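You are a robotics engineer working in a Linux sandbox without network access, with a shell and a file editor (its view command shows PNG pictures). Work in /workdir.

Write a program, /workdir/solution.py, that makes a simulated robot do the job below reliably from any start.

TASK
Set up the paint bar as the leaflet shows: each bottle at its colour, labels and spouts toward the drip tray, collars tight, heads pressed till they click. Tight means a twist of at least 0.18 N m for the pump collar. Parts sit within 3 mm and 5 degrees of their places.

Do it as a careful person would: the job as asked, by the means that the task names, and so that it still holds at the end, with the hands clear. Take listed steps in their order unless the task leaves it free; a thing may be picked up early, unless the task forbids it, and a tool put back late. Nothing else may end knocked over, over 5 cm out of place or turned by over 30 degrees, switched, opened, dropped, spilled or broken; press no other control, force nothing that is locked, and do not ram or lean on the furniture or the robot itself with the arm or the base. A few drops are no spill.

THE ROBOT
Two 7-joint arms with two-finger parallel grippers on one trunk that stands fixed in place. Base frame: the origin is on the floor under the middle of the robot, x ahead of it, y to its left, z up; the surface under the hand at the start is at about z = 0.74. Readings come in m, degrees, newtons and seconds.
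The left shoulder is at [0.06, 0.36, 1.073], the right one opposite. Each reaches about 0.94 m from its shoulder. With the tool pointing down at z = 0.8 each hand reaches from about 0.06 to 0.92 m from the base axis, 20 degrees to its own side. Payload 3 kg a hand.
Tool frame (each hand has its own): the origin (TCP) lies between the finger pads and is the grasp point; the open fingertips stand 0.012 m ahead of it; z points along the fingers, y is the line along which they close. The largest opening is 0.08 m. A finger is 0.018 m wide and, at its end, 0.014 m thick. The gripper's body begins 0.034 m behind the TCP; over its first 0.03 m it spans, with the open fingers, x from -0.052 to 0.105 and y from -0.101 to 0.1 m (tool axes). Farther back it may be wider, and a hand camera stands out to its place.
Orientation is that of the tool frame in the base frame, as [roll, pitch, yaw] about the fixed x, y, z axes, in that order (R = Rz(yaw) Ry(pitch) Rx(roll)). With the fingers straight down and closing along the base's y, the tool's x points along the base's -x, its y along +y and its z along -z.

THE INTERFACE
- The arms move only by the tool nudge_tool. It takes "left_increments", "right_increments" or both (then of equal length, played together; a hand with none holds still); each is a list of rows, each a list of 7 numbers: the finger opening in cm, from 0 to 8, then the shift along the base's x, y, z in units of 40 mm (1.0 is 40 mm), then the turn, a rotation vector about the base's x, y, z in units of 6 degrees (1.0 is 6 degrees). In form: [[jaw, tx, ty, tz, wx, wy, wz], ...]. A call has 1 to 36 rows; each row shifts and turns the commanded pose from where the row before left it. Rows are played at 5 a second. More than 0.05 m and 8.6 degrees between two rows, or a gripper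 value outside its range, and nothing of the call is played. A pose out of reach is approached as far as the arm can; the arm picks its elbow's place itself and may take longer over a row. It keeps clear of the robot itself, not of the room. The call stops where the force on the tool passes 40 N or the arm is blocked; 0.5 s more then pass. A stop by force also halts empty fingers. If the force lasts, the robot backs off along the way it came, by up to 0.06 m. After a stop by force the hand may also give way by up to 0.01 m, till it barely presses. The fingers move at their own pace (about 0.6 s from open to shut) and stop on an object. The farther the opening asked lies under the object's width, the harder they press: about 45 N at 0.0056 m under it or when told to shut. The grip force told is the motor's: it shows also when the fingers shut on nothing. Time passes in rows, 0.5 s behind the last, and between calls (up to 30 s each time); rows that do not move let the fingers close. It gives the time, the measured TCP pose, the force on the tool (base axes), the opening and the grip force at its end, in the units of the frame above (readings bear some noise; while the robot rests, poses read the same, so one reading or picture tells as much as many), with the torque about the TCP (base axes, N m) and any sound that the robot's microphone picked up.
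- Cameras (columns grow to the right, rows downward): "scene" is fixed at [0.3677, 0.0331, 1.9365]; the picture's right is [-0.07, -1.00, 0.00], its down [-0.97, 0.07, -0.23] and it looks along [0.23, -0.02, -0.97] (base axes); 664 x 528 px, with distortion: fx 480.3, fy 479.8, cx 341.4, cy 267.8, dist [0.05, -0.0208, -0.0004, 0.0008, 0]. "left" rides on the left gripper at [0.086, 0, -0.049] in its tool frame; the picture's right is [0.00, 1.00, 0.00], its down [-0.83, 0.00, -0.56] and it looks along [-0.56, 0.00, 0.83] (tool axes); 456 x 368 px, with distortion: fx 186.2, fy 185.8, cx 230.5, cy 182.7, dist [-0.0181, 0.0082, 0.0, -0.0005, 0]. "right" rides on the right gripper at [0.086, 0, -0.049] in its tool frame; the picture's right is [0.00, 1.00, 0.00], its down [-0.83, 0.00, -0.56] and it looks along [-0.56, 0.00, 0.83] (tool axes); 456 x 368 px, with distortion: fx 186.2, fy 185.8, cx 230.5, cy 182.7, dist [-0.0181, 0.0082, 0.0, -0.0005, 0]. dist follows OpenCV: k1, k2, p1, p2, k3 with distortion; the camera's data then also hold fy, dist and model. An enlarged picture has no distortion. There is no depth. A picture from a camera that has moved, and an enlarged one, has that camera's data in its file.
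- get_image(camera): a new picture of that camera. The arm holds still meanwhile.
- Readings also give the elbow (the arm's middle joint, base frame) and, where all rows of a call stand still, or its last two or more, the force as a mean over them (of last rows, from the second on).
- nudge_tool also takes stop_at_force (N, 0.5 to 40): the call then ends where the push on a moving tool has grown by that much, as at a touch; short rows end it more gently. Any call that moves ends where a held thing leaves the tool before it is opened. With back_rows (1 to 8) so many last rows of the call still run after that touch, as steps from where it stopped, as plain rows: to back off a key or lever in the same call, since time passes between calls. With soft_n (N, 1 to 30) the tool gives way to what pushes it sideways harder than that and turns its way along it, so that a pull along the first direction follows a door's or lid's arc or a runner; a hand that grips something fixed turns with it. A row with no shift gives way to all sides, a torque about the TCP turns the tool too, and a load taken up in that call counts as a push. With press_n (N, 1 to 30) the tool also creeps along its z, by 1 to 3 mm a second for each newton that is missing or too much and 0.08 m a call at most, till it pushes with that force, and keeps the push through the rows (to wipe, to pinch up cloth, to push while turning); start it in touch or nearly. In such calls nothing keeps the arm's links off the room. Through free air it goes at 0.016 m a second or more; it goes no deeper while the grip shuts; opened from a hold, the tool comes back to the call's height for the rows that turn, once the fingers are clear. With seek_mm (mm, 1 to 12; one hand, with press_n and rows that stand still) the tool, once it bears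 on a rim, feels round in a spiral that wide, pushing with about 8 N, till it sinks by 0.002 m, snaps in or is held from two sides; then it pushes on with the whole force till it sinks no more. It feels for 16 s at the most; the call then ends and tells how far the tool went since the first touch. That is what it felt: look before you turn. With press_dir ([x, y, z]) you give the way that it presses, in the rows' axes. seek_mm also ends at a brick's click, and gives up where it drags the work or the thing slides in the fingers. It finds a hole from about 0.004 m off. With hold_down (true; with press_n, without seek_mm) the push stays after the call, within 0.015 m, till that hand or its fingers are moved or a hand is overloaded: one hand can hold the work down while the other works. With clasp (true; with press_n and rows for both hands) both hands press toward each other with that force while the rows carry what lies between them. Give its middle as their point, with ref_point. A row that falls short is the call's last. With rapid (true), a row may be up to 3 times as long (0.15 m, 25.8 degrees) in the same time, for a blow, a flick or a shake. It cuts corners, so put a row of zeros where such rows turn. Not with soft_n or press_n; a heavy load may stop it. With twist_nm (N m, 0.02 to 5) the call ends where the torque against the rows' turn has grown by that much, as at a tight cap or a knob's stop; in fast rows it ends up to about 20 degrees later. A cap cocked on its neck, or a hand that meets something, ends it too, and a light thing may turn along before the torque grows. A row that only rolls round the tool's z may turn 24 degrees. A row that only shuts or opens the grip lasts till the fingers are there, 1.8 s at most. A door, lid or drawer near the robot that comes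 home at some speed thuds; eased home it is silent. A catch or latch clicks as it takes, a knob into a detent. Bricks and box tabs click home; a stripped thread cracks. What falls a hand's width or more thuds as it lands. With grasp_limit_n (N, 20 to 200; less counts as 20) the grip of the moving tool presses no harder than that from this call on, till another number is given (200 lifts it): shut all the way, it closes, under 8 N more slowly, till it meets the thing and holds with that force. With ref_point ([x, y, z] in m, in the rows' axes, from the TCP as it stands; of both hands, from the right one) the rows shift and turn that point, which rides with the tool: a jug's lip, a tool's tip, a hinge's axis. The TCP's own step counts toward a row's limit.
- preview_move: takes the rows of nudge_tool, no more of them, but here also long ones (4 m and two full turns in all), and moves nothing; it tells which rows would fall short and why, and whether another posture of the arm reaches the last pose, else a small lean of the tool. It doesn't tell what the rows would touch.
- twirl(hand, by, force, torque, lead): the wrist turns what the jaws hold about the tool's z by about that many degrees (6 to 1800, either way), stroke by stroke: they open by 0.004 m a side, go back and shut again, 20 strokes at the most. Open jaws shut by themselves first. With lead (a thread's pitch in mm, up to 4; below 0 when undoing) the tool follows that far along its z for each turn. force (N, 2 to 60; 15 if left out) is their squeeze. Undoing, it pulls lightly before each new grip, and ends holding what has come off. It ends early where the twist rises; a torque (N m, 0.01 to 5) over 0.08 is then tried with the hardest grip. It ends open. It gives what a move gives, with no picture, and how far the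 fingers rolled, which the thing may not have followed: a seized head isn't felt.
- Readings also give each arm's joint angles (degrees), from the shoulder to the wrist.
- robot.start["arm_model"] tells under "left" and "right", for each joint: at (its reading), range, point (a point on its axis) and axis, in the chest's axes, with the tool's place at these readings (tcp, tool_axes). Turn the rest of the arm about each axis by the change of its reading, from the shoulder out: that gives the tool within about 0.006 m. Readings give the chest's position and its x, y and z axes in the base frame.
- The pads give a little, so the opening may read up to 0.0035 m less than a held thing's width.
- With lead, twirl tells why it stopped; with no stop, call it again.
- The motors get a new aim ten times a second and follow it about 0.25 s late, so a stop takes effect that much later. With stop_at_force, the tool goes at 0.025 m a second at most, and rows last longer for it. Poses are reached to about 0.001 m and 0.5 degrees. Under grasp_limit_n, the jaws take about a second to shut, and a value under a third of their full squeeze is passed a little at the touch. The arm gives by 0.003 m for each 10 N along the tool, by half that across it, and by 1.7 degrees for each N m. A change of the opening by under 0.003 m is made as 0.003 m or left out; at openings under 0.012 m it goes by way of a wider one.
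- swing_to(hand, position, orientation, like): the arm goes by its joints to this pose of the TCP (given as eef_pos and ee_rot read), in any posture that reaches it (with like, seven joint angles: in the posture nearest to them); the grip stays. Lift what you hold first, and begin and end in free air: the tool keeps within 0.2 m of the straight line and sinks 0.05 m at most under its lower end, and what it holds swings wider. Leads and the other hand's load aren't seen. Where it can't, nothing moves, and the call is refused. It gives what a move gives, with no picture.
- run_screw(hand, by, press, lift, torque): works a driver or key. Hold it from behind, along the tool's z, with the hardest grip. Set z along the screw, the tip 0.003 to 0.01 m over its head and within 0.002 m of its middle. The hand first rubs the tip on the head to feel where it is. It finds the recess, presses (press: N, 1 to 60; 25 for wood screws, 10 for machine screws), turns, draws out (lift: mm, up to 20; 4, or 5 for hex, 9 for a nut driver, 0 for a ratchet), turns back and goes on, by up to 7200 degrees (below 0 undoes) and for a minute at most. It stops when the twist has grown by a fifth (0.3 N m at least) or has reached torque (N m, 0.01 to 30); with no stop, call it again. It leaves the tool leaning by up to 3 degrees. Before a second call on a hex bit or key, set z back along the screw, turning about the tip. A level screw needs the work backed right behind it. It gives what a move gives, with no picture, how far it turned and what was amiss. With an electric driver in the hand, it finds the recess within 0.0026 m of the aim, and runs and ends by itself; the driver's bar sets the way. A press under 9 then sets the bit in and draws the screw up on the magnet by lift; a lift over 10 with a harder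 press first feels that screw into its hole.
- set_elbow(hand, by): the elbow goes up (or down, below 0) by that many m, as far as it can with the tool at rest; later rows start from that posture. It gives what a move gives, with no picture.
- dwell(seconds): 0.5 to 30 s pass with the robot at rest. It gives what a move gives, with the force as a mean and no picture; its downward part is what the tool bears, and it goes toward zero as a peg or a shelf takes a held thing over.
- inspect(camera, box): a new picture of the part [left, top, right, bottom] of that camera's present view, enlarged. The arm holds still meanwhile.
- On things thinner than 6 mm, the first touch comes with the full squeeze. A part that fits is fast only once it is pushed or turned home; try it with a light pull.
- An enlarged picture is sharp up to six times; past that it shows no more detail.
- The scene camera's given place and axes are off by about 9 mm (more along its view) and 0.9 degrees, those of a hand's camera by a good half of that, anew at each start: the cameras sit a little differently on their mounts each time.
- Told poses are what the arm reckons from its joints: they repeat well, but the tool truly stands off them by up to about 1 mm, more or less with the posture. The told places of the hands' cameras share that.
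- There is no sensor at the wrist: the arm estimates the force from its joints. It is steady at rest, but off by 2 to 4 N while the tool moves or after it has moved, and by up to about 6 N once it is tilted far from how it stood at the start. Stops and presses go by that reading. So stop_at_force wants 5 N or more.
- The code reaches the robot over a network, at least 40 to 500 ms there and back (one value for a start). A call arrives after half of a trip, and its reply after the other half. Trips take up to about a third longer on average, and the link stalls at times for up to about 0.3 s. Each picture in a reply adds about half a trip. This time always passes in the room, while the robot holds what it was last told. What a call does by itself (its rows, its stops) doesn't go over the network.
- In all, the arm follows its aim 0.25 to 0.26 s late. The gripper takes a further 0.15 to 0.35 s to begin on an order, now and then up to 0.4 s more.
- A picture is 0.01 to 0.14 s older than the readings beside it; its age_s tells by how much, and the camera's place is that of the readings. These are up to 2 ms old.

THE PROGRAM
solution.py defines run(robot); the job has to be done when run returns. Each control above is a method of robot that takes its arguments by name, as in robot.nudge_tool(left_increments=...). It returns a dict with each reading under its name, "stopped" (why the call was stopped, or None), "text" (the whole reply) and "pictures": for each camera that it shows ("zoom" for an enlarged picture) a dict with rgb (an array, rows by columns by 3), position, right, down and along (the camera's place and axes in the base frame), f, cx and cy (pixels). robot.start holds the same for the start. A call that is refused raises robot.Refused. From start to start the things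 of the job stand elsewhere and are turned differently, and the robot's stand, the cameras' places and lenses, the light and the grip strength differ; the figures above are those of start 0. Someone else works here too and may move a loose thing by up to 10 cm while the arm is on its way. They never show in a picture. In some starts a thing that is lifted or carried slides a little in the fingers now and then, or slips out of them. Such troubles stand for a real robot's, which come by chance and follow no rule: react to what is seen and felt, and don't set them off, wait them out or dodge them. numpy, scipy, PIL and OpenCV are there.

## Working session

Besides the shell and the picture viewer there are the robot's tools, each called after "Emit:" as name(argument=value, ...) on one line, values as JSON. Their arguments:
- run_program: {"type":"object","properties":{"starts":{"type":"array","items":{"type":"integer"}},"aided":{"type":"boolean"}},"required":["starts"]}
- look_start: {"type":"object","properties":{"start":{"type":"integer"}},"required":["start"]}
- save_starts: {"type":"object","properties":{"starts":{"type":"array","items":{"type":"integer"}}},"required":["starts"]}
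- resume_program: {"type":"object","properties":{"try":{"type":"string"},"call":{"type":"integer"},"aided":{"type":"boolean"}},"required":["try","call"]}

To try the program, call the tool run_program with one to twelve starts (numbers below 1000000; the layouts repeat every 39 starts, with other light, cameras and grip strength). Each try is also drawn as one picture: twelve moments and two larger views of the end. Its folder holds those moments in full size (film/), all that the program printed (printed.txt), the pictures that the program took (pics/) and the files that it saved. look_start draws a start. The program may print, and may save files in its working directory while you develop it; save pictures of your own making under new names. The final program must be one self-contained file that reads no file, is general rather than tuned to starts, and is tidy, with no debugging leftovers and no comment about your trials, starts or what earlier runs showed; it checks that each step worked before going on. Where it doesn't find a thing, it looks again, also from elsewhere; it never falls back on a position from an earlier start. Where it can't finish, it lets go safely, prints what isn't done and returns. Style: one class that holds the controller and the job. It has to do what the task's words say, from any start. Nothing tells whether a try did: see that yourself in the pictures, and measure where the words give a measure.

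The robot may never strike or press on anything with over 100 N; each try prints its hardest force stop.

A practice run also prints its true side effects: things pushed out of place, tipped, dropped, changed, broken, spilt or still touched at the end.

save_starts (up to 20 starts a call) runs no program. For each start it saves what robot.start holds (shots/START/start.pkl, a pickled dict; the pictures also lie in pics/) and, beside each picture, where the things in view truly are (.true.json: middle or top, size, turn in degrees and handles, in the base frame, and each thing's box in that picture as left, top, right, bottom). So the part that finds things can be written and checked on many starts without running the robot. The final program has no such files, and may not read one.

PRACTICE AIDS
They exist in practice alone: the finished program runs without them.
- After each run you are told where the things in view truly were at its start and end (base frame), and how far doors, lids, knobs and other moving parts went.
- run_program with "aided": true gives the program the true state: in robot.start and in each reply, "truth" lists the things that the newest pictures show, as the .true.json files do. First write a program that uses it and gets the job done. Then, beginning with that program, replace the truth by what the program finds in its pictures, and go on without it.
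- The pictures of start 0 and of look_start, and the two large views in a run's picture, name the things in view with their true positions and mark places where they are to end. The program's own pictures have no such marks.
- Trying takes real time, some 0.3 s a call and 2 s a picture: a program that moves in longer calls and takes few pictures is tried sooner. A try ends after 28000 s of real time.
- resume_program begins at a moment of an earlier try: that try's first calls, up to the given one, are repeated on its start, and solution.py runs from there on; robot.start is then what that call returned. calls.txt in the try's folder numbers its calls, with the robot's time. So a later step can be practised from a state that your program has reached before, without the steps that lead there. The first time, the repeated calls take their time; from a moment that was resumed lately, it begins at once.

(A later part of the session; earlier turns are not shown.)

```bash
cd /workdir; cat dev/p1_vision.py
```

```text
"""Sets up the paint bar: stand, drip tray, grate, bottles, barrels, collars and pump heads.

Lengths are in mm and angles in degrees; poses are 4 x 4 matrices.  A part's own frame has its
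origin in the middle of its foot (a barrel's: under its flange); fronts, labels and spouts
face its -y.
"""
import functools
import itertools
from types import SimpleNamespace

import cv2
import numpy as np
from scipy.linalg import eigh
from scipy.spatial.transform import Rotation

X, Y, UP = np.eye(3)
TABLE = 740.0
PAINTS = ("yellow", "blue", "green")
POCKETS = (-74.0, 0.0, 74.0)
POCKET_Y, RECESS_Y = 34.2, -35.7
RACK_PLACES = (-70.0, 0.0, 70.0)
GRATE_SLOTS = 9.18 * np.array([-10.5, -8.5, -6.5, -1.5, 1.5, 6.5, 8.5, 10.5])
UNSURE = 0.35


# ---------------------------------------------------------------------------- geometry

def shift(x=0.0, y=0.0, z=0.0):
    pose = np.eye(4)
    pose[:3, 3] = x, y, z
    return pose


def turn(x=0.0, y=0.0, z=0.0):
    """The pose of a rotation vector."""
    pose = np.eye(4)
    pose[:3, :3] = Rotation.from_rotvec([x, y, z], degrees=True).as_matrix()
    return pose


def inverse(pose):
    return np.linalg.inv(pose)


def carry(pose, points):
    return np.asarray(points, float) @ pose[:3, :3].T + pose[:3, 3]


def rotvec(pose):
    return Rotation.from_matrix(pose[:3, :3]).as_rotvec(degrees=True)


def nudged(pose, step):
    """The pose shifted by step[:3] and turned about its own origin by step[3:]."""
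    result = turn(*step[3:]) @ pose
    result[:3, 3] = pose[:3, 3] + step[:3]
    return result


def spun(pose, yaw):
    return nudged(pose, (0, 0, 0, 0, 0, yaw))


def difference(pose, origin):
    """The step that nudges origin into pose."""
    return np.r_[pose[:3, 3] - origin[:3, 3], rotvec(pose @ inverse(origin))]


def wrap(angle):
    return (angle + 180.0) % 360.0 - 180.0


def yaw_of(pose):
    return np.degrees(np.arctan2(pose[1, 0], pose[0, 0]))


def tilt_of(pose):
    return np.degrees(np.arccos(np.clip(pose[2, 2], -1.0, 1.0)))


def unit(vectors):
    return vectors / np.maximum(np.linalg.norm(vectors, axis=-1, keepdims=True), 1e-9)


def box(x0, x1, y0, y1, z0, z1):
    return False, np.array([x0, y0, z0], float), np.array([x1, y1, z1], float)


def drum(radius, z0, z1):
    return True, np.array([-radius, -radius, z0], float), np.array([radius, radius, z1], float)


def corners(solid):
    return np.array(list(itertools.product(*zip(solid[1], solid[2]))))


def hidden(points, eye, solids, skin=0.3):
    """Which points the solids hide from the eye."""
    ray = eye - points
    ray = np.where(np.abs(ray) < 1e-9, 1e-9, ray)
    result = np.zeros(len(points), bool)
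    for is_round, low, high in solids:
        first, second = (low + skin - points) / ray, (high - skin - points) / ray
        enter, leave = np.minimum(first, second).max(1), np.maximum(first, second).min(1)
        if is_round:
            a, b = (ray[:, :2] ** 2).sum(1), (points * ray)[:, :2].sum(1)
            root = b * b - a * ((points[:, :2] ** 2).sum(1) - (high[0] - skin) ** 2)
            half = np.sqrt(np.maximum(root, 0.0))
            enter, leave = np.maximum(enter, (-b - half) / a), np.minimum(leave, (half - b) / a)
        result |= (leave > np.maximum(enter, 0.0)) & (enter < 1.0)
    return result


# ---------------------------------------------------------------------------- the parts' shapes

SOLIDS = {
    "stand": [box(-118, 118, -70, 70, 0, 10), box(-118, 118, -70, -63, 0, 16),
              box(-118, -109, -70, 0, 0, 16), box(109, 118, -70, 0, 0, 16),
              box(-118, 118, -8.5, 9, 0, 16), box(-118, 118, -1.5, 9, 0, 42),
              box(-118, 118, 59.3, 70, 0, 42)]
             + [box(x0, x1, -1.5, 70, 0, 42) for x0, x1 in ((-118, -99), (-49, -25), (25, 49), (99, 118))],
    "tray": [box(-107, 107, -25, 25, 0, 3), box(-106, 106, -26, -23, 1, 16), box(-106, 106, 23, 26, 1, 16),
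             box(-108, -105, -24, 24, 1, 16), box(105, 108, -24, 24, 1, 16)],
    "grate": [box(-103, 103, -21, 21, 0, 9), box(-38.8, -35.2, -12, 12, 0, 25), box(35.2, 38.8, -12, 12, 0, 25)],
    "bottle": [box(-24, 24, -17.5, 17.5, 3, 82), box(-17.5, 17.5, -24, 24, 3, 82), box(-21.5, 21.5, -21.5, 21.5, 0, 86),
               drum(17, 80, 90), drum(13.1, 80, 111.3)],
    "barrel": [drum(2.9, -85, 0), drum(8.5, -23, 0), drum(12.5, 0, 2), drum(7, 0, 20), drum(4, 0, 38),
               drum(2.8, 0, 40)],
    "collar": [drum(17, 0.8, 14.5), drum(15.8, 0, 17)],
    "head": [drum(7.4, 0, 15), drum(13.4, 16, 25), drum(11.5, 14, 27.5), box(-3, 3, -58, 0, 17, 22.5),
             box(-2.8, 2.8, -62, -57, 9.2, 17)],
    "board": [box(-115, 115, -117.5, 117.5, 0, 6), box(-115, 115, 72.5, 112.5, 66, 96),
              box(-115, -105, 72.5, 112.5, 0, 96), box(105, 115, 72.5, 112.5, 0, 96)],
    "leaflet": [box(-210, 210, 0.51 * z - 97, 0.51 * z - 94, z, z + 3) for z in range(0, 270, 12)],
}

# The ways in which a part comes to rest when it falls.
RESTS = {
    "tray": [turn(y=angle) for angle in (4, 10, 17, 26)] + [turn(x=angle) for angle in (0, 20, 45, 90, 180)],
    "grate": [turn(y=angle) for angle in (4, 10, 17, 26)] + [turn(x=angle) for angle in (0, 20, 45, 119, 180)],
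    "bottle": [turn(), turn(x=90)],
    "barrel": [turn(x=83)],
    "collar": [turn(x=angle) for angle in (0, 15, 90, 180)],
    "head": [turn(x=8), turn(x=172), turn(x=10) @ turn(y=90), turn(x=10) @ turn(y=-90)],
}


def line(start, end, count):
    """Samples of a straight edge: points and directions."""
    start, end = np.array(start, float), np.array(end, float)
    along = np.linspace(0.06, 0.94, count)[:, None]
    return start + (end - start) * along, np.tile(unit(end - start), (count, 1))


def rectangle(x0, x1, y0, y1, z, counts, cut=0.0):
    return ([line((x0 + cut, y, z), (x1 - cut, y, z), counts[0]) for y in (y0, y1)]
            + [line((x, y0 + cut, z), (x, y1 - cut, z), counts[1]) for x in (x0, x1)])


def ring(radius, z, count=40):
    angle = np.arange(count) * 2 * np.pi / count
    cos, sin = np.cos(angle), np.sin(angle)
    return [(np.c_[radius * cos, radius * sin, z + 0 * cos], np.c_[-sin, cos, 0 * cos])]


def rim(radius, z, rounding, eye, count=40):
    """The outline of a drum's rounded upper edge, or with a rounding below 0 of its lower edge."""
    out, directions = ring(1, 0, count)[0]
    centres = (radius - abs(rounding)) * out + (z - rounding) * UP
    normals = unit(np.cross(eye - centres, directions))
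    normals *= np.sign(normals[:, 2:] * rounding)
    shown = (normals * out).sum(1) > 0.05
    return [((centres + abs(rounding) * normals)[shown], directions[shown])]


def flanks(start, end, radius, eye, count, facing=()):
    """The outlines of a rod or cone as seen from the eye; of a rounded edge, the one between its faces."""
    start, end, (first, last) = np.array(start, float), np.array(end, float), np.broadcast_to(radius, 2)
    axis = unit(end - start)
    out = eye - start - axis * ((eye - start) @ axis)
    lean = (first + (last - first) * ((eye - start) @ axis) / ((end - start) @ axis)) / max(np.linalg.norm(out), 1e-6)
    if abs(lean) > 0.8:
        return []
    sides = [lean * unit(out) + side * np.sqrt(1 - lean ** 2) * np.cross(axis, unit(out)) for side in (-1, 1)]
    return [line(start + first * side, end + last * side, count) for side in sides
            if all(side @ face >= 0 for face in facing)]


def outline(kind, eye):
    """The edges of a part that a camera at eye may see, as points and directions."""
    def upright(radius, z0, z1, count):
        return flanks(z0 * UP, z1 * UP, radius, eye, count)

    if kind == "stand":
        edges = rectangle(-117.8, 117.8, -1.5, 69.8, 41.7, (24, 10)) + rectangle(-118, 118, -70, 70, 0, (16, 10))
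        edges += [line((-x, y, 15.9), (x, y, 15.9), 24) for x, y in ((117.8, -69.8), (109.2, -62.9))]
        edges += [line((x, -63, 15.9), (x, -8, 15.9), 8) for x in (-117.8, -109.2, 109.2, 117.8)]
        for x in POCKETS:
            edges += rectangle(x - 25, x + 25, POCKET_Y - 25, POCKET_Y + 25, 41.7, (7, 7))
            edges += rectangle(x - 22.2, x + 22.2, -1.4, 7, 41.7, (7, 3))[1:]
    elif kind == "tray":
        edges, inner, outer, foot = [], (3, 16), (0.2, 15.8), (0.5, 0.9)
        near, far = ([inner, foot], [outer, inner]) if eye[2] > 0 else ([outer], [foot])
        for out, along, reach, half, count in ((X, Y, 108, 20, 14), (Y, X, 26, 102, 30)):
            for side in (out, -out):
                for inset, z in near if eye @ side > reach else far:
                    middle = (reach - inset) * side + z * UP
                    edges.append(line(middle - half * along, middle + half * along, count))
    elif kind == "grate":
        face = 9 if eye[2] > 0 else 0
        edges = rectangle(-103, 103, -21, 21, face, (30, 14))
        for x in GRATE_SLOTS:
            edges += rectangle(x - 2.5, x + 2.5, -16.1, 16.1, face, (1, 2), cut=2.4)
        edges += [line((x, -12, 25), (x, 12, 25), 5) for x in (-38.8, -35.2, 35.2, 38.8)]
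    elif kind == "bottle":
        edges = ring(13.1, 111.3, 32) + ring(9.3, 111.3, 32)
        for out, along in ((X, Y), (Y, -X), (-X, -Y), (-Y, X)):
            corner = 17.5 * (out + along)
            edges += flanks(corner + 8 * UP, corner + 78 * UP, 6.5, eye, 16, (out, along))
            for radius, z, face in ((7.8, 82.5, UP), (2.5, 2.5, -UP)):
                middle = (24 - radius) * out + z * UP
                edges += flanks(middle - 17 * along, middle + 17 * along, radius, eye, 14, (out, face))
    elif kind == "barrel":
        edges = ring(12.45, 2) + ring(2.9, 40, 16) + upright(7, 4, 19, 8) + upright(4, 23, 37, 10)
        edges += upright(8.5, -22, -2, 6) + upright((3.3, 8.5), -38, -23, 4) + upright(2.9, -84, -42, 10)
    elif kind == "collar":
        edges = rim(17.15, 17.5, 2.8, eye) + rim(17.15, 0, -0.8, eye) + upright(17.2, 1, 14, 6)
        edges += ring(7.5, 17, 24) + ring(13.4, 0, 32)
    elif kind == "head":
        nozzle = -59.7 * Y
        edges = rim(13.55, 27.75, 3, eye) + rim(13.55, 13.6, -2, eye) + upright(13.55, 16, 24, 4)
        edges += upright(7.55, 0, 11, 4) + rim(7.55, 0, -0.3, eye, 24) + ring(4.7, 0, 16)
        edges += flanks((0, -16, 21), (0, -52, 19.3), 4, eye, 16) + flanks((0, -58.1, 14), nozzle + 9 * UP, 4, eye, 3)
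        edges += [(points + nozzle, directions) for points, directions in rim(4, 9, -0.3, eye - nozzle, 12)]
    elif kind == "board":
        edges = rectangle(-115, 115, -117.5, 117.5, 6, (24, 24)) + rectangle(-115, 115, 72.5, 112.5, 96, (24, 8))
    else:
        edges = [line((-210, y, z), (210, y, z), 30) for y, z in ((-97, 0), (38, 265))]
        edges += [line((x, -97, 0), (x, 38, 265), 24) for x in (-210, 210)]
    return np.vstack([edge[0] for edge in edges]), np.vstack([edge[1] for edge in edges])


# ---------------------------------------------------------------------------- the parts' colours

# Mean and spread of log brightness, log red/green and log blue/green, relative to the table top.
COLOURS = {
    "table": ((0.0, 0.0, 0.0), (0.30, 0.04, 0.04)),
    "wood": ((-0.6, 0.10, -0.25), (0.22, 0.05, 0.07)),
    "hollow": ((-1.3, 0.10, -0.22), (0.30, 0.06, 0.08)),
    "white": ((0.17, -0.17, 0.035), (0.15, 0.03, 0.03)),
    "steel": ((-0.33, -0.14, 0.02), (0.20, 0.035, 0.03)),
    "slate": ((-0.08, -0.235, 0.08), (0.20, 0.025, 0.025)),
    "black": ((-1.1, -0.14, 0.05), (0.35, 0.07, 0.05)),
    "yellow": ((-0.3, 0.02, -1.15), (0.35, 0.10, 0.38)),
    "blue": ((-0.5, -0.52, 0.53), (0.30, 0.13, 0.17)),
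    "green": ((-0.65, -0.55, -0.44), (0.30, 0.14, 0.16)),
}


def patch(x0, x1, y0, y1):
    return np.array(list(itertools.product(np.arange(x0, x1 + 1, 4.0), np.arange(y0, y1 + 1, 4.0))))


def border(x, y):
    return np.vstack([edge[0][:, :2] for edge in rectangle(-x, x, -y, y, 0, (int(x / 2), int(y / 2)))])


def circles(*radii):
    return np.vstack([ring(radius, 0, 16)[0][0][:, :2] for radius in radii])


def colour_pattern(kind, paint=None):
    """What a part looks like from above: weight, colours, height and points of each feature."""
    pale = ("white", "steel")
    if kind == "stand":
        pockets = np.vstack([patch(x - 16, x + 16, 18, 50) for x in POCKETS])
        strips = np.vstack([patch(x - 18, x + 18, 0, 4) for x in POCKETS])
        walls = np.vstack([patch(x - 4, x + 4, 8, 64) for x in (-108, -37, 37, 108)])
        return [(0.3, ("wood", "black") + pale, 14, patch(-112, 112, -66, -22)), (0.4, ("wood", "hollow"), 42, walls),
                (0.2, ("hollow", "black") + PAINTS, 42, pockets), (0.1, PAINTS, 42, strips),
                (0.8, ("table", "slate"), 20, border(132, 84)), (-0.8, tuple(COLOURS), 20, border(132, 84))]
    if kind == "tray":
        return [(0.6, ("white",), 10, patch(-100, 100, -20, 20)), (0.4, pale, 10, patch(-100, 100, -20, 20)),
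                (-1.0, pale + ("slate",), 10, border(118, 36))]
    if kind == "grate":
        return [(0.5, ("steel", "black"), 9, patch(-96, 96, -12, 12)),
                (0.5, pale + ("black",), 9, patch(-96, 96, -16, 16)),
                (-1.0, pale + ("slate", "black"), 9, border(113, 31))]
    if kind == "bottle":
        return ([(0.3, (paint,), z, circles(8, 17)) for z in (20, 50, 80)]
                + [(0.2, pale + ("black",), 110, circles(10)), (-0.3, (paint,), 50, circles(46))])
    if kind == "collar":
        return [(1.0, ("black",), 13, circles(5, 11)), (-0.5, ("black",), 10, circles(28)),
                (0.5, ("table", "slate"), 10, circles(30)), (-0.5, tuple(COLOURS), 10, circles(30))]
    if kind in ("barrel", "head"):
        return [(0.6, ("white",), 14, circles(2, 7)), (0.4, pale, 14, circles(2, 7)), (-0.8, pale, 14, circles(24))]
    if kind == "board":
        heads = np.vstack([patch(x - 6, x + 6, 6, 18) for x in RACK_PLACES])
        grey = ("slate", "steel")
        return [(0.6, ("slate",), 6, patch(-104, 104, -110, -46)), (0.3, grey, 96, patch(-108, 108, 78, 106)),
                (0.1, ("white",), 46, heads), (-0.6, ("slate",), 6, border(127, 130))]
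    heights = (10, 70, 130, 190)
    return ([(0.25, pale, z, patch(-200, 200, 0.51 * z - 97, 0.51 * z - 96)) for z in heights]
            + [(-0.4, pale, 20, np.vstack([patch(x, x + 40, -90, -84) for x in (-260, 220)])),
               (-0.4, pale, 0, patch(-200, 200, -112, -111))])


# ---------------------------------------------------------------------------- pictures

def gripper_solids(opening):
    """The gripper in the tool's frame."""
    solids = [box(-26, 26, -102, 102, -100, -34), box(70, 108, -17, 17, -82, -43), box(20, 75, -12, 12, -95, -60),
              box(-52, -25, -18, 18, -90, -50), drum(50, -160, -100), drum(80, -300, -160)]
    for thick, z0, z1 in ((14, -9, 12), (20, -22, -9), (27, -34, -22)):
        solids += [box(-10.5, 10.5, opening / 2, opening / 2 + thick, z0, z1),
                   box(-10.5, 10.5, -opening / 2 - thick, -opening / 2, z0, z1)]
    return solids


def project(shot, points):
    """Pixels of points given in the camera's frame."""
    return shot.centre + shot.f * points[..., :2] / np.maximum(points[..., 2:], 1.0)


def sample(image, pixels):
    pixels = np.clip(pixels, -9, 9999).astype(np.float32)
    return cv2.remap(image, pixels[..., 0], pixels[..., 1], cv2.INTER_LINEAR)


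def blot(mask, shot, pose, solids, slack):
    """Clears the mask where it shows the solids; their pose is given in the camera's frame."""
    for _, low, high in solids:
        points = carry(pose, corners((False, low - slack, high + slack)))
        cv2.fillConvexPoly(mask, cv2.convexHull(project(shot, points).astype(np.int32)), 0)


def make_shot(picture, hand, tool, opening, mount, slack):
    """A picture without distortion, in log colours, with the pixels that the gripper leaves free."""
    rgb, f = picture["rgb"], picture["f"]
    free = np.full(rgb.shape[:2], 255, np.uint8)
    if "dist" in picture:
        told = np.array([[f, 0, picture["cx"] - 0.5], [0, picture["fy"], picture["cy"] - 0.5], [0, 0, 1]])
        wanted = np.array([told[0], [0, f, told[1, 2]], told[2]])
        rgb, free = (cv2.undistort(image, told, np.array(picture["dist"]), None, wanted) for image in (rgb, free))
    shot = SimpleNamespace(hand=hand, tool=tool, f=f, centre=np.array([picture["cx"], picture["cy"]]) - 0.5,
                           image=cv2.GaussianBlur(rgb.astype(np.float32), (0, 0), 1.0))
    blot(free, shot, inverse(mount), [box(-26, 26, -102, 102, -50, -34)] + gripper_solids(opening)[6:], slack)
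    shot.free = cv2.erode((free > 250).astype(np.float32), np.ones((7, 7)), borderValue=0)
    return shot


def colour_shares(shot, camera):
    """For each colour, how likely each pixel shows it.  The table top sets the white balance."""
    image = np.log(shot.image + 12.0)
    features = np.dstack([image.mean(2), image[..., 0] - image[..., 1], image[..., 2] - image[..., 1]])
    ground = np.stack(np.meshgrid(np.arange(300, 900, 8.0), np.arange(-520, 520, 8.0), TABLE), -1)[:, :, 0]
    pixels = project(shot, carry(inverse(camera), ground))
    seen = sample(features, pixels)[sample(shot.free, pixels) > 0.99]
    pink = seen[(np.abs(seen[:, 1] - 0.24) < 0.14) & (np.abs(seen[:, 2] + 0.11) < 0.11)]
    features -= np.median(pink, axis=0) if len(pink) > 50 else (4.9, 0.2, -0.11)
    odds = {name: np.exp(-0.5 * (((features - np.float32(mean)) / np.float32(spread)) ** 2).sum(2))
            / np.float32(np.prod(spread) ** 0.5) for name, (mean, spread) in COLOURS.items()}
    total = sum(odds.values()) + 0.02
    return {name: value / total for name, value in odds.items()}


def find_pattern(pattern, shots, cameras, area, yaws, cell=4.0):
    """How well the pattern matches at each place of the area, at its best yaw there."""
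    reach = int(max(np.linalg.norm(feature[3], axis=1).max() for feature in pattern) / cell) + 2
    xs, ys = (np.arange(low - reach * cell, high + reach * cell, cell) for low, high in area)
    grid = np.stack(np.meshgrid(xs, ys, 0.0, indexing="ij"), -1)[:, :, 0]
    layers = []
    for _, colours, z, _ in pattern:
        total, weights = 0.0, 0.05
        for shot, camera in zip(shots, cameras):
            points = grid + (0, 0, TABLE + z)
            steep = (camera[2, 3] - TABLE) / np.linalg.norm(points - camera[:3, 3], axis=2)
            pixels = project(shot, carry(inverse(camera), points))
            weight = sample(shot.free, pixels) * steep ** 4
            total = total + weight * sample(sum(shot.shares[name] for name in colours), pixels)
            weights = weights + weight
        layers.append((total / weights).astype(np.float32))
    best, best_yaw = np.full(grid.shape[:2], -9.0), np.zeros(grid.shape[:2])
    for yaw in yaws:
        score = 0.0
        for (weight, _, _, points), layer in zip(pattern, layers):
            cells = np.rint(points @ turn(z=yaw)[:2, :2].T / cell).astype(int) + reach
            kernel = np.zeros((2 * reach + 1,) * 2, np.float32)
            np.add.at(kernel, tuple(cells.T), weight / len(cells))
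            score = score + cv2.filter2D(layer, -1, kernel)
        best_yaw[score > best] = yaw
        best = np.maximum(best, score)
    inner = np.s_[reach:-reach, reach:-reach]
    return best[inner], grid[inner][..., :2], best_yaw[inner]


def edge_samples(kind, pose, shot, camera, blockers):
    """The part's visible edges in a picture, and how they move there with the part and the camera."""
    eye, axes = camera[:3, 3], camera[:3, :3]
    points, directions = outline(kind, carry(inverse(pose), eye))
    points, directions = carry(pose, points), directions @ pose[:3, :3].T
    local = carry(inverse(camera), points)
    pixels = project(shot, local)
    seen = sample(shot.free, pixels[None])[0] > 0.99
    for place, solids in [(pose, SOLIDS[kind])] + blockers:
        back = inverse(place)
        seen[seen] = ~hidden(carry(back, points[seen]), carry(back, eye), solids)
    points, directions, local, pixels = points[seen], directions[seen], local[seen], pixels[seen]
    flow = np.zeros((len(points), 2, 3))
    flow[:, 0, 0] = flow[:, 1, 1] = 1.0
    flow[:, :, 2] = -local[:, :2] / local[:, 2:]
    flow = flow * (shot.f / local[:, 2, None, None]) @ axes.T
    tangents = unit(np.einsum("nij,nj->ni", flow, directions))
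    normals = np.c_[tangents[:, 1], -tangents[:, 0]]
    pull = np.einsum("ni,nij->nj", normals, flow)
    return SimpleNamespace(pixels=pixels, tangents=tangents, normals=normals, flow=flow, scale=shot.f / local[:, 2],
                           by_part=np.c_[pull, np.radians(np.cross(points - pose[:3, 3], pull))],
                           by_camera=-np.c_[pull @ axes, np.radians(np.cross(local, pull @ axes))])


def ridge_maps(shot, spread):
    """Edge strength from 0 to 1 for eight directions, widened by spread pixels."""
    across, down = np.gradient(shot.image, axis=(1, 0))
    xx, xy, yy = ((a * b).sum(2) for a, b in ((across, across), (across, down), (down, down)))
    power = xx + yy + 1e-6
    size = 2 * int(spread) + 1
    maps = []
    for angle in np.arange(8) * np.pi / 8:
        cos, sin = float(np.cos(angle)), float(np.sin(angle))
        strength = ((xx * cos * cos + 2 * xy * cos * sin + yy * sin * sin) / power) ** 4 * power / (power + 30)
        widened = cv2.dilate(strength, cv2.getStructuringElement(cv2.MORPH_ELLIPSE, (size, size)))
        maps.append(cv2.blur(widened, (size, size)) * shot.free)
    return np.array(maps)


def search_edges(kind, poses, views, radius, plane=(X, Y)):
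    """Of the poses, each shifted in the plane by up to radius, the one whose outline meets most edges."""
    steps = np.linspace(-radius, radius, 21)
    offsets = np.array(list(itertools.product(steps, steps))) @ plane
    maps = [ridge_maps(shot, 1 + 0.04 * radius * shot.f / np.linalg.norm(camera[:3, 3] - poses[0][:3, 3]))
            for shot, camera, _ in views]
    best = (-1.0, poses[0])
    for pose in poses:
        total, count = np.zeros(len(offsets)), 20
        for view, ridges in zip(views, maps):
            edges = edge_samples(kind, pose, *view)
            pixels = np.rint(edges.pixels[:, :, None] + edges.flow @ offsets.T).astype(int)
            direction = np.rint(np.arctan2(edges.normals[:, 1], edges.normals[:, 0]) * 8 / np.pi).astype(int) % 8
            total += ridges[direction[:, None], pixels[:, 1].clip(0, ridges.shape[1] - 1),
                            pixels[:, 0].clip(0, ridges.shape[2] - 1)].sum(0)
            count += len(pixels)
        if total.max() / count > best[0]:
            best = total.max() / count, shift(*offsets[total.argmax()]) @ pose
    return best[1]


def nearest_edges(shot, edges, window):
    """The distance along each normal to the likeliest edge within the window, and whether there is one."""
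    steps = np.arange(-np.ceil(window) - 1, np.ceil(window) + 1.1, 0.5)
    across = edges.pixels[:, None] + steps[None, :, None] * edges.normals[:, None]
    profile = sum(sample(shot.image, across + k * edges.tangents[:, None]) for k in (-1.5, 0, 1.5)) / 3
    slope = np.linalg.norm(profile[:, 2:] - profile[:, :-2], axis=2)
    before, middle, after = slope[:, :-2], slope[:, 1:-1], slope[:, 2:]
    steps = steps[2:-2]
    merit = (np.minimum(middle, 20) * np.exp(-0.5 * (steps / (0.6 * window)) ** 2)
             * ((middle >= after) & (middle > before) & (middle > 3)))
    index = np.arange(len(merit)), merit.argmax(1)
    bend = np.minimum(before[index] - 2 * middle[index] + after[index], -1e-6)
    return steps[index[1]] + 0.25 * (before[index] - after[index]) / bend, merit[index] > 0


def fit_edges(kind, pose, views, spread, windows=(5, 4, 3, 2, 2), mount_spread=None, frame=None):
    """Moves the part, and optionally the camera on its mount, until its outline lies on the edges.

    spread tells how far the pose may be off along and about the frame's axes.
    Returns the pose, the mount's correction, the share of the outline that met an edge, and that
    share in the level direction where it is weakest (UNSURE where no edge tells).
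    """
    change = np.eye(12)
    if frame is not None:
        change[:3, :3] = change[3:6, 3:6] = frame[:3, :3].T
        change[:3, 3:6] = frame[:3, :3].T @ np.radians(np.cross(np.eye(3), frame[:3, 3] - pose[:3, 3]).T)
    firmness = change.T @ np.diag(np.r_[spread, mount_spread or [1e-4] * 6] ** -2.0) @ change
    prior, mount = pose, np.eye(4)
    for window in windows:
        rows, gaps, found, tolerance = [], [], [], []
        for shot, camera, blockers in views:
            edges = edge_samples(kind, pose, shot, camera @ mount, blockers)
            if len(edges.pixels):
                gap, good = nearest_edges(shot, edges, window)
                rows.append(np.c_[edges.by_part, edges.by_camera])
                gaps.append(gap)
                found.append(good)
                tolerance.append(np.maximum(1.2, 0.4 * edges.scale))
        if sum(map(len, gaps)) < 20:
            return SimpleNamespace(pose=prior, mount=np.eye(4), share=0.0, weakest=UNSURE)
        rows, gaps, found, tolerance = map(np.concatenate, (rows, gaps, found, tolerance))
        gone, step = np.r_[difference(pose, prior), difference(mount, np.eye(4))], np.zeros(12)
        for _ in range(5):
            weight = 0.3 * found / (1 + ((gaps - rows @ step) / (0.25 * window)) ** 2)
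            step = np.linalg.solve(rows.T @ (weight[:, None] * rows) + firmness,
                                   rows.T @ (weight * gaps) - firmness @ gone)
        pose, mount = nudged(pose, step[:6]), mount @ nudged(np.eye(4), step[6:])
    met, ways, doubt = found & (np.abs(gaps - rows @ step) < tolerance), unit(rows[:, :3])[:, :2], 6 * np.eye(2)
    weakest = eigh(ways[met].T @ ways[met] + UNSURE * doubt, ways.T @ ways + doubt, eigvals_only=True)[0]
    return SimpleNamespace(pose=pose, mount=mount, share=met.mean(), weakest=weakest)
```

```bash
cd /workdir; sed -n 1,420p dev/p2_job.py
```

```text
# ---------------------------------------------------------------------------- grips and room

HANDS = {"left": 1, "right": -1}
ALL_ROUND = range(0, 360, 30)

# Where on a part the TCP goes, the headings and leans of the tool, the opening before, the width held
# and how much less the grip is liked.
GRIPS = {
    "stand": [((0, 3.8, 34), (0, 180), (0, 15, 30, -15), 30, 10.7, 0)]
             + [((x, 30, 34), (90, 270), (0, 12), 44, 24, 0.5) for x in (-37, 37)],
    "tray": [((0, y, 20), (0, 180), (0, 15, 30), 18, 3, 0) for y in (-24.4, 24.4)]
            + [((x, 0, 20), (90, 270), (0, 15), 18, 3, 1.5) for x in (-106.4, 106.4)],
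    "grate": [((x, 0, 23), (90, 270), (0, 15, 30), 36, 3.6, 0) for x in (-37, 37)]
             + [((x, 0, 28), (0, 180), (0, 15), 38, 24, 5) for x in (-37, 37)],
    "bottle": [((0, 0, 104), ALL_ROUND, (0, 15, 30), 50, 26.5, 0)],
    "barrel": [((0, 0, 17), ALL_ROUND, (0, 12, 24, 36), 36, 14, 0)],
    "collar": [((0, 0, 19), range(0, 360, 15), (0,), 52, 35, 0), ((0, 0, 17), range(0, 360, 15), (15, 30), 48, 35, 6)],
    "head": [((0, 0, 22), (90, 270), (0, 12, 24), 46, 27, 0),
             ((0, 0, 22), (65, 115, 245, 295), (0, 12, 24), 46, 27, 1)],
}
DRAG_GRIPS = ([((x, 34, 34), (90, 270), (0, 12), 40, 19, 0) for x in (-108.5, 108.5)]
              + [((x, y, 34), (0, 180), (0, 15, 30), 30, 10.7, 1) for x in POCKETS for y in (3.8, 64.6)])

# Where a fallen part is pinched, the lines along which the fingers may close, and the width held.
RADIAL = [turn(z=angle)[:3, 0] for angle in range(0, 180, 30)]
PINCHES = {
    "tray": [((x, 0, 8), [Y], 52) for x in (-75, 75)] + [((x, y, 8), [UP], 16) for x in (-75, 75) for y in (-18, 18)],
    "grate": [((x, 0, 4.5), [Y], 42) for x in (-75, 75)]
             + [((x, y, 4.5), [UP], 9) for x in (-75, 75) for y in (-16, 16)],
    "bottle": [((0, 0, 44), [X, Y], 48)],
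    "barrel": [((0, 0, -16), RADIAL, 17)],
    "collar": [((0, 0, 8), RADIAL, 35), ((0, 0, 8.5), [UP], 17)],
    "head": [((0, 0, 6), RADIAL, 15), ((0, 0, 2), [Y], 15), ((0, 0, 13.8), [UP], 27.6), ((0, -42, 20), [X, UP], 8)],
}
APPROACH = [shift(0, -30, -70), shift(0, 30, -70), shift(z=-30), np.eye(4)]
PECKS = [(0, 0, 0)] * 2 + [*ring(1.7, 0, 6)[0][0]] + [*ring(3.2, 0, 12)[0][0]]


def make_seat(base, pose, turns=(0,), entry=8.0, rest=0.0, leeway=5.0):
    """On what and where a part sits and how it may be turned; how far above that it enters and first
    rests, and how much higher a touch may come before it means that the part is caught."""
    return SimpleNamespace(base=base, pose=pose, turns=turns, entry=entry, rest=rest, leeway=leeway)


def aimed(point, heading, lean=0.0):
    """A tool pose with the fingers down, the camera looking along the heading and leaning that way."""
    return shift(*point) @ turn(z=heading) @ turn(y=-lean) @ np.diag([-1.0, 1.0, -1.0, 1.0])


def heading_of(tool):
    return np.degrees(np.arctan2(-tool[..., 1, 0] - tool[..., 0, 1], tool[..., 1, 1] - tool[..., 0, 0]))


def sampled(solids):
    """Points on the solids' edges and flat ends."""
    points = []
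    for is_round, low, high in solids:
        if is_round:
            points += [ring(radius, z, 12)[0][0] for radius in (high[0], high[0] / 2) for z in (low[2], high[2])]
            continue
        for gaps in ((6, 999, 999), (999, 6, 999), (999, 999, 12), (18, 18, 999)):
            ticks = [np.linspace(a, b, int((b - a) / gap) + 2) for a, b, gap in zip(low, high, gaps)]
            points.append(np.array(list(itertools.product(*ticks))))
    return np.vstack(points)


@functools.lru_cache
def surface(kind):
    return sampled(SOLIDS[kind])


def middle_of(kind):
    return np.average([(low + high) / 2 for _, low, high in SOLIDS[kind]], 0,
                      [np.prod(high - low) for _, low, high in SOLIDS[kind]])


def extent_of(kind):
    return np.linalg.norm(surface(kind) - middle_of(kind), axis=1).max()


def resting(kind, attitude, place):
    """The pose of a part that rests in that attitude with its middle above the place."""
    foot = np.r_[carry(attitude, middle_of(kind))[:2], carry(attitude, surface(kind))[:, 2].min()]
    return shift(*(place - foot)) @ attitude


def gap_to(points, solids):
    """The least distance from the points to the solids."""
    least = 99.0
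    for is_round, low, high in solids if len(points) else []:
        outside = np.maximum(low - points, points - high)
        if is_round:
            outside[:, :2] = np.c_[np.hypot(points[:, 0], points[:, 1]) - high[0], -np.ones(len(points))]
        least = min(least, np.sqrt((np.maximum(outside, 0.0) ** 2).sum(1).min()))
    return least


def lowest(pose, solids):
    return carry(pose, np.vstack([corners(solid) for solid in solids]))[:, 2].min()


def room_for(tool, opening, obstacles):
    """How far the gripper's body and its fingers stay from the obstacle points and the table."""
    points = carry(inverse(tool), obstacles)
    points = points[(np.abs(points[:, :2]) < 140).all(1) & (points[:, 2] < 40)]
    solids = [(is_round, np.r_[low[:2], min(low[2], -100)], high) for is_round, low, high in gripper_solids(opening)]
    return [min(gap_to(points, group), lowest(tool, group) - TABLE) for group in (solids[:6], solids[6:])]


def make_grips(kind, table=None):
    grips = []
    for point, headings, leans, opening, width, cost in table or GRIPS[kind]:
        for heading, lean in itertools.product(headings, leans):
            rise = 12 * np.cos(np.radians(lean)) + 10.5 * abs(np.sin(np.radians(lean))) - 12
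            grips.append(SimpleNamespace(pose=aimed(point + rise * UP, heading, lean), opening=opening, width=width,
                                         cost=cost + abs(lean) / 12))
    return [grip for grip in grips if gap_to(carry(inverse(grip.pose), surface(kind)), gripper_solids(0)[:6]) > 2]


def make_pinches(kind, pose):
    """Grips from above on a part that lies anyhow, as deep as the surface under it allows."""
    pinches, floor = [], max(TABLE, carry(pose, surface(kind))[:, 2].min()) + 1
    for point, axes, width in PINCHES[kind]:
        opening = min(80, width + 22)
        for axis, side, lean, spare in itertools.product(axes, (-1, 1), range(-36, 37, 12), (0, 4)):
            closing, tool = side * pose[:3, :3] @ axis, np.eye(4)
            down = unit(closing * closing[2] - UP)
            tool[:3] = np.c_[np.cross(closing, down), closing, down, carry(pose, point)]
            back = spare + max(0, floor - lowest(tool @ turn(y=lean), gripper_solids(opening)[6:])) / max(-down[2], 0.1)
            held = inverse(pose) @ tool @ shift(z=-back) @ turn(y=lean)
            if (abs(closing[2]) < 0.55 and back < 11
                    and gap_to(carry(inverse(held), surface(kind)), gripper_solids(width + 4)) > 1):
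                pinches.append(SimpleNamespace(pose=held, opening=opening, width=width,
                                               cost=abs(lean) / 18 + 6 * abs(closing[2]) + back / 6 + spare / 4))
    return sorted(pinches, key=lambda pinch: pinch.cost)


def grips_beside(pinch, grips):
    """The grips that one hand can reach while the other holds the pinch; less liked where room is tight."""
    points = carry(pinch.pose, sampled(gripper_solids(pinch.width) + gripper_solids(pinch.opening)[6:]))
    gaps = [min(gap_to(carry(inverse(grip.pose @ stage), points), gripper_solids(grip.opening)) for stage in APPROACH)
            for grip in grips]
    return [SimpleNamespace(**{**vars(grip), "cost": grip.cost + (max(0, 20 - gap) / 6) ** 2})
            for grip, gap in zip(grips, gaps) if gap > 4]


# ---------------------------------------------------------------------------- the controller and the job

FLAT = (5, 5, 2, 0.05, 0.05, 5)
FREE = (5, 5, 4, 8, 8, 8)
SEEN, RECOGNISED = 0.5, 0.62
NEARBY_YAWS = np.arange(-6, 7, 1.5)
PITCH, THREAD, TIGHT = 3.0, 900.0, 0.2
NATURAL_JOINTS = [-22, -20, 0, 135, 0, 65, -22]
PARKING = {hand: aimed((470, 530 * side, TABLE + 380), 0) for hand, side in HANDS.items()}


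class PaintBar:
    """Finds the parts with the hand cameras and puts them together in the leaflet's order."""

    def __init__(self, robot):
        self.robot, self.reading = robot, robot.start
        self.openings = dict.fromkeys(HANDS, 80.0)
        self.lenses = {hand: robot.start["pictures"][hand] for hand in HANDS}
        self.mounts = {hand: inverse(self.tool(hand)) @ self.told_camera(self.lenses[hand]) for hand in HANDS}
        self.slack = dict.fromkeys(HANDS, 6.0)
        chest = np.array(robot.start["chest position"])
        self.shoulders = {hand: 1000 * (chest + robot.start["arm_model"][hand]["point"][0]) for hand in HANDS}
        self.things = []
        self.stand, self.board, self.leaflet, self.tray, self.grate = (
            self.add(kind) for kind in ("stand", "board", "leaflet", "tray", "grate"))
        self.bottles = [self.add("bottle", paint) for paint in PAINTS]
        self.collars = [self.add("collar") for _ in PAINTS]
        self.barrels = [self.add("barrel", base=self.board, pose=shift(x, 92.5, 96)) for x in RACK_PLACES]
        self.heads = [self.add("head", base=self.board, pose=shift(x, 12.5, 20)) for x in RACK_PLACES]
        self.steps = [[self.tray], [self.grate], self.bottles, self.barrels, self.collars, self.heads]
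        self.parts = sum(self.steps, [])
        self.stand_place = np.eye(4)
        self.clicked = False

    # ------------------------------------------------------------------------ what is where

    def add(self, kind, paint=None, base=None, pose=None):
        """A thing's pose is counted from its base: another thing, a hand or, with none, the robot."""
        thing = SimpleNamespace(number=len(self.things), kind=kind, paint=paint, base=base, pose=pose,
                                name=f"{paint} {kind}" if paint else kind, seat=None, origin=None, shots=[], twists=[],
                                lost=False, fell=False, fast=False, done=False)
        self.things.append(thing)
        return thing

    def frame(self, base):
        if base is None:
            return np.eye(4)
        return self.tool(base) if isinstance(base, str) else self.where(base)

    def where(self, thing):
        return self.frame(thing.base) @ thing.pose

    def set_where(self, thing, pose):
        thing.pose = inverse(self.frame(thing.base)) @ pose

    def rebase(self, thing, base):
        pose = self.where(thing)
        thing.base = base
        self.set_where(thing, pose)

    def root(self, thing):
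        return self.root(thing.base) if isinstance(thing.base, SimpleNamespace) else thing

    def held(self, hand):
        return next((thing for thing in self.things if thing.base == hand), None)

    def others(self, *left_out):
        """The things that have been found and are in no hand."""
        return [thing for thing in self.things if self.root(thing).pose is not None
                and self.root(thing).base is None and not any(thing is other for other in left_out)]

    def obstacles(self, *left_out):
        return np.vstack([carry(self.where(thing), surface(thing.kind)) for thing in self.others(*left_out)]
                         + [np.zeros((1, 3))])

    def safe_height(self):
        return 18 + max([TABLE + 136] + [carry(self.where(thing), surface(thing.kind))[:, 2].max()
                                         for thing in self.others(self.leaflet)])

    # ------------------------------------------------------------------------ moving the arms

    def tool(self, hand):
        pose = shift(*(1000 * np.array(self.reading[hand + "_eef_pos"])))
        pose[:3, :3] = Rotation.from_euler("xyz", self.reading[hand + "_ee_rot"], degrees=True).as_matrix()
        return pose

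    def width(self, hand):
        return 1000 * self.reading[hand + "_width"]

    def winding(self, hand):
        """How far the upper arm is turned from its natural posture."""
        return abs(self.reading[hand + "_joint angles"][2])

    def posture(self, hand, tool):
        """The wrist's distance from the shoulder, the heading at the middle of its roll, and the roll."""
        arm, fingers = tool[..., :3, 3] - self.shoulders[hand], tool[..., :3, 2]
        flange = arm - 207 * fingers
        along = (flange * fingers).sum(-1)
        reach = np.hypot(along, np.linalg.norm(np.cross(flange, fingers), axis=-1) - 88)
        middle = np.degrees(np.arctan2(arm[..., 1], arm[..., 0])) - 45 * HANDS[hand]
        return reach, middle, wrap(heading_of(tool) - middle)

    def strain(self, hand, tool):
        """How awkward a tool pose is for the arm; infinite where it is out of reach."""
        reach, _, roll = self.posture(hand, tool)
        cost = (np.maximum(reach - 660, 0) / 22) ** 2 + (np.maximum(np.abs(roll) - 110, 0) / 25) ** 2
        return np.where((reach < 710) & (reach > 240) & (np.abs(roll) < 148), cost, np.inf)

    def route(self, hand, start, goal, pace, spin=8.0):
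        """Poses from start to goal, turning the way that keeps the wrist within its range."""
        ends = []
        for pose in (start, goal):
            heading = sum(self.posture(hand, pose)[1:])
            ends.append(np.r_[pose[:3, 3], heading, rotvec(pose @ inverse(aimed((0, 0, 0), heading)))])
        if abs(ends[1][3] - ends[0][3]) > 330:
            ends[1][3] = ends[0][3] + wrap(ends[1][3] - ends[0][3])
        span = ends[1] - ends[0]
        count = np.ceil(max(np.linalg.norm(span[:3]) / pace, (abs(span[3]) + np.linalg.norm(span[4:])) / spin))
        return [shift(*value[:3]) @ turn(*value[4:]) @ aimed((0, 0, 0), value[3])
                for value in np.linspace(*ends, int(count) + 1)[1:]]

    def heed(self, hand, reply):
        """Takes in the reply to a move.  False if something stopped the hand."""
        self.reading, load = reply, self.held(hand)
        self.clicked |= "snap" in reply["text"] or "click" in reply["text"]
        if load and (self.width(hand) < 0.4 * load.width or "left the tool" in (reply["stopped"] or "")):
            self.rebase(load, None)
            load.lost = load.fell = True
            raise RuntimeError(f"the {load.name} has slipped out of the fingers")
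        return not reply["stopped"]

    def drive(self, hand, poses, opening=None, rest=1, **guard):
        """Leads the tool through the poses.  False if something stopped it."""
        if opening is not None:
            self.openings[hand] = opening
        steps = [difference(pose, before) for before, pose in zip([self.tool(hand)] + poses, poses)]
        rows = [[self.openings[hand] / 10] + (step / (40, 40, 40, 6, 6, 6)).tolist()
                for step in steps + [np.zeros(6)] * rest]
        return all(self.heed(hand, self.robot.nudge_tool(**{hand + "_increments": rows[first:first + 36]}, **guard))
                   for first in range(0, len(rows), 36))

    def swing(self, hand, goal):
        """Goes to the goal by the joints, in the most natural posture.  False if the arm finds no way."""
        angles = Rotation.from_matrix(goal[:3, :3]).as_euler("xyz", degrees=True)
        try:
            reply = self.robot.swing_to(hand=hand, position=(goal[:3, 3] / 1000).tolist(), orientation=angles.tolist(),
                                        like=NATURAL_JOINTS)
        except self.robot.Refused:
            return False
        if not self.heed(hand, reply):
            raise RuntimeError("the arm was stopped in its swing")
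        return True

    def move(self, hand, goal, pace, **options):
        return self.drive(hand, self.route(hand, self.tool(hand), goal, pace), **options)

    def rise(self, hand, height, pace=10):
        if not self.move(hand, self.within_reach(hand, shift(z=height) @ self.tool(hand)), pace):
            raise RuntimeError("the hand was stopped on its way up")

    def settle(self, hand, goal):
        """A short move in free air, corrected until the readings agree with the goal."""
        for gain in (1.0, 0.6, 0.6):
            miss = difference(goal, self.tool(hand))
            if np.linalg.norm(miss[:3]) < 0.5 and np.linalg.norm(miss[3:]) < 0.25:
                return
            if not self.move(hand, nudged(self.tool(hand), gain * miss), 8):
                raise RuntimeError("the hand was stopped above its goal")
        if np.linalg.norm(difference(goal, self.tool(hand))[:3]) > 2:
            raise RuntimeError("the arm falls short of its goal")

    def lower(self, hand, goal, pace=3.0, force=7):
        """Goes to the goal gently.  True if it ended at a touch."""
        return not self.move(hand, goal, pace, stop_at_force=force)

    def set_jaws(self, hand, opening, squeeze=200):
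        self.drive(hand, [], opening=opening, rest=3, grasp_limit_n=squeeze)

    def within_reach(self, hand, tool):
        inward = unit((self.shoulders[hand] - tool[:3, 3]) * (1, 1, 0))
        while self.posture(hand, tool)[0] > 712:
            tool = shift(*(2 * inward)) @ tool
        return tool

    def underside(self, hand, tool):
        """The height of the lowest point of the gripper and what it holds."""
        load = self.held(hand)
        heights = [lowest(tool, gripper_solids(self.openings[hand]))]
        return min(heights + ([lowest(tool @ load.pose, SOLIDS[load.kind])] if load else []))

    def room_along(self, hand, poses):
        obstacles, load = self.obstacles(), self.held(hand)
        gaps = [min(room_for(pose, self.openings[hand], obstacles)) for pose in poses]
        if load:
            gaps += [gap_to(carry(inverse(pose @ load.pose), obstacles), SOLIDS[load.kind]) for pose in poses]
        return min(gaps, default=99.0)

    def travel(self, hand, goal, opening=None, height=None):
        """Goes up, across above all things, and down to the goal."""
        if opening is not None:
            self.openings[hand] = opening
        start, pace = self.tool(hand), 25 if self.held(hand) else 40
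        for extra in range(0, 181, 20):
            floor = (height or self.safe_height()) + extra
            up, over = (self.within_reach(hand, shift(z=max(0, floor - self.underside(hand, pose))) @ pose)
                        for pose in (start, goal))
            across = self.route(hand, up, over, pace)
            if self.room_along(hand, across[::2]) > 9:
                break
        if not self.drive(hand, self.route(hand, start, up, pace) + across + self.route(hand, over, goal, 15)):
            raise RuntimeError("the hand was stopped on its way")
        if self.winding(hand) > 25:
            self.heed(hand, self.robot.set_elbow(hand=hand, by=0.3))

    def park(self, hand):
        if np.linalg.norm(self.tool(hand)[:3, 3] - PARKING[hand][:3, 3]) > 20:
            self.travel(hand, PARKING[hand])
        if self.winding(hand) > 25:
            self.swing(hand, PARKING[hand])

    def nearest_hand(self, thing):
        return min(HANDS, key=lambda hand: np.linalg.norm(self.where(thing)[:3, 3] - self.shoulders[hand]))

    def use(self, hand):
        """Gets the other hand out of the way, and unwinds this arm if it needs it."""
        for other in HANDS:
            if other != hand or self.winding(hand) > 75:
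                self.park(other)

    # ------------------------------------------------------------------------ looking

    @staticmethod
    def told_camera(picture):
        pose = shift(*(1000 * np.array(picture["position"])))
        pose[:3, :3] = Rotation.from_matrix(np.c_[picture["right"], picture["down"], picture["along"]]).as_matrix()
        return pose

    def camera(self, shot):
        return shot.tool @ self.mounts[shot.hand]

    def shoot(self, hand, things=(), margin=14.0):
        """A picture from where the hand is: enlarged round the things, or whole."""
        if things:
            lens = self.lenses[hand]
            size = np.array(lens["rgb"].shape[1::-1])
            points = carry(inverse(self.tool(hand) @ self.mounts[hand]),
                           np.vstack([carry(self.where(thing), surface(thing.kind)) for thing in things]))
            depth = np.maximum(points[:, 2:], 40.0)
            low, high = (np.clip((lens["cx"], lens["cy"]) + lens["f"] * bound((points[:, :2] + pad) / depth, axis=0),
                                 0, size) for bound, pad in ((np.min, -margin), (np.max, margin)))
            half = max(((high - low) / size).max(), 1 / 6) * size / 2
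            middle = np.clip((low + high) / 2, half, size - half)
            window = np.rint(np.r_[middle - half, middle + half]).astype(int)
            reply = self.robot.inspect(camera=hand, box=window.tolist())
        else:
            reply = self.robot.get_image(camera=hand)
        self.reading = {**self.reading, **reply}
        shot = make_shot(reply["pictures"]["zoom" if things else hand], hand, self.tool(hand), self.width(hand),
                         self.mounts[hand], self.slack[hand])
        shot.loads = [(load, self.where(load)) for load in map(self.held, HANDS) if load]
        shot.grippers = [(self.tool(other), gripper_solids(self.width(other))) for other in HANDS
                         if other != hand and self.held(other)]
        return shot

    def views(self, thing, shots):
        """Each shot with its camera and the solids that may hide the thing in it."""
        near = [(other, self.where(other)) for other in self.others(thing, self.leaflet)
                if np.linalg.norm(self.where(other)[:2, 3] - self.where(thing)[:2, 3]) < 280]
        return [(shot, self.camera(shot), shot.grippers
                 + [(pose, SOLIDS[other.kind]) for other, pose in near + shot.loads if other is not thing])
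                for shot in shots]
```

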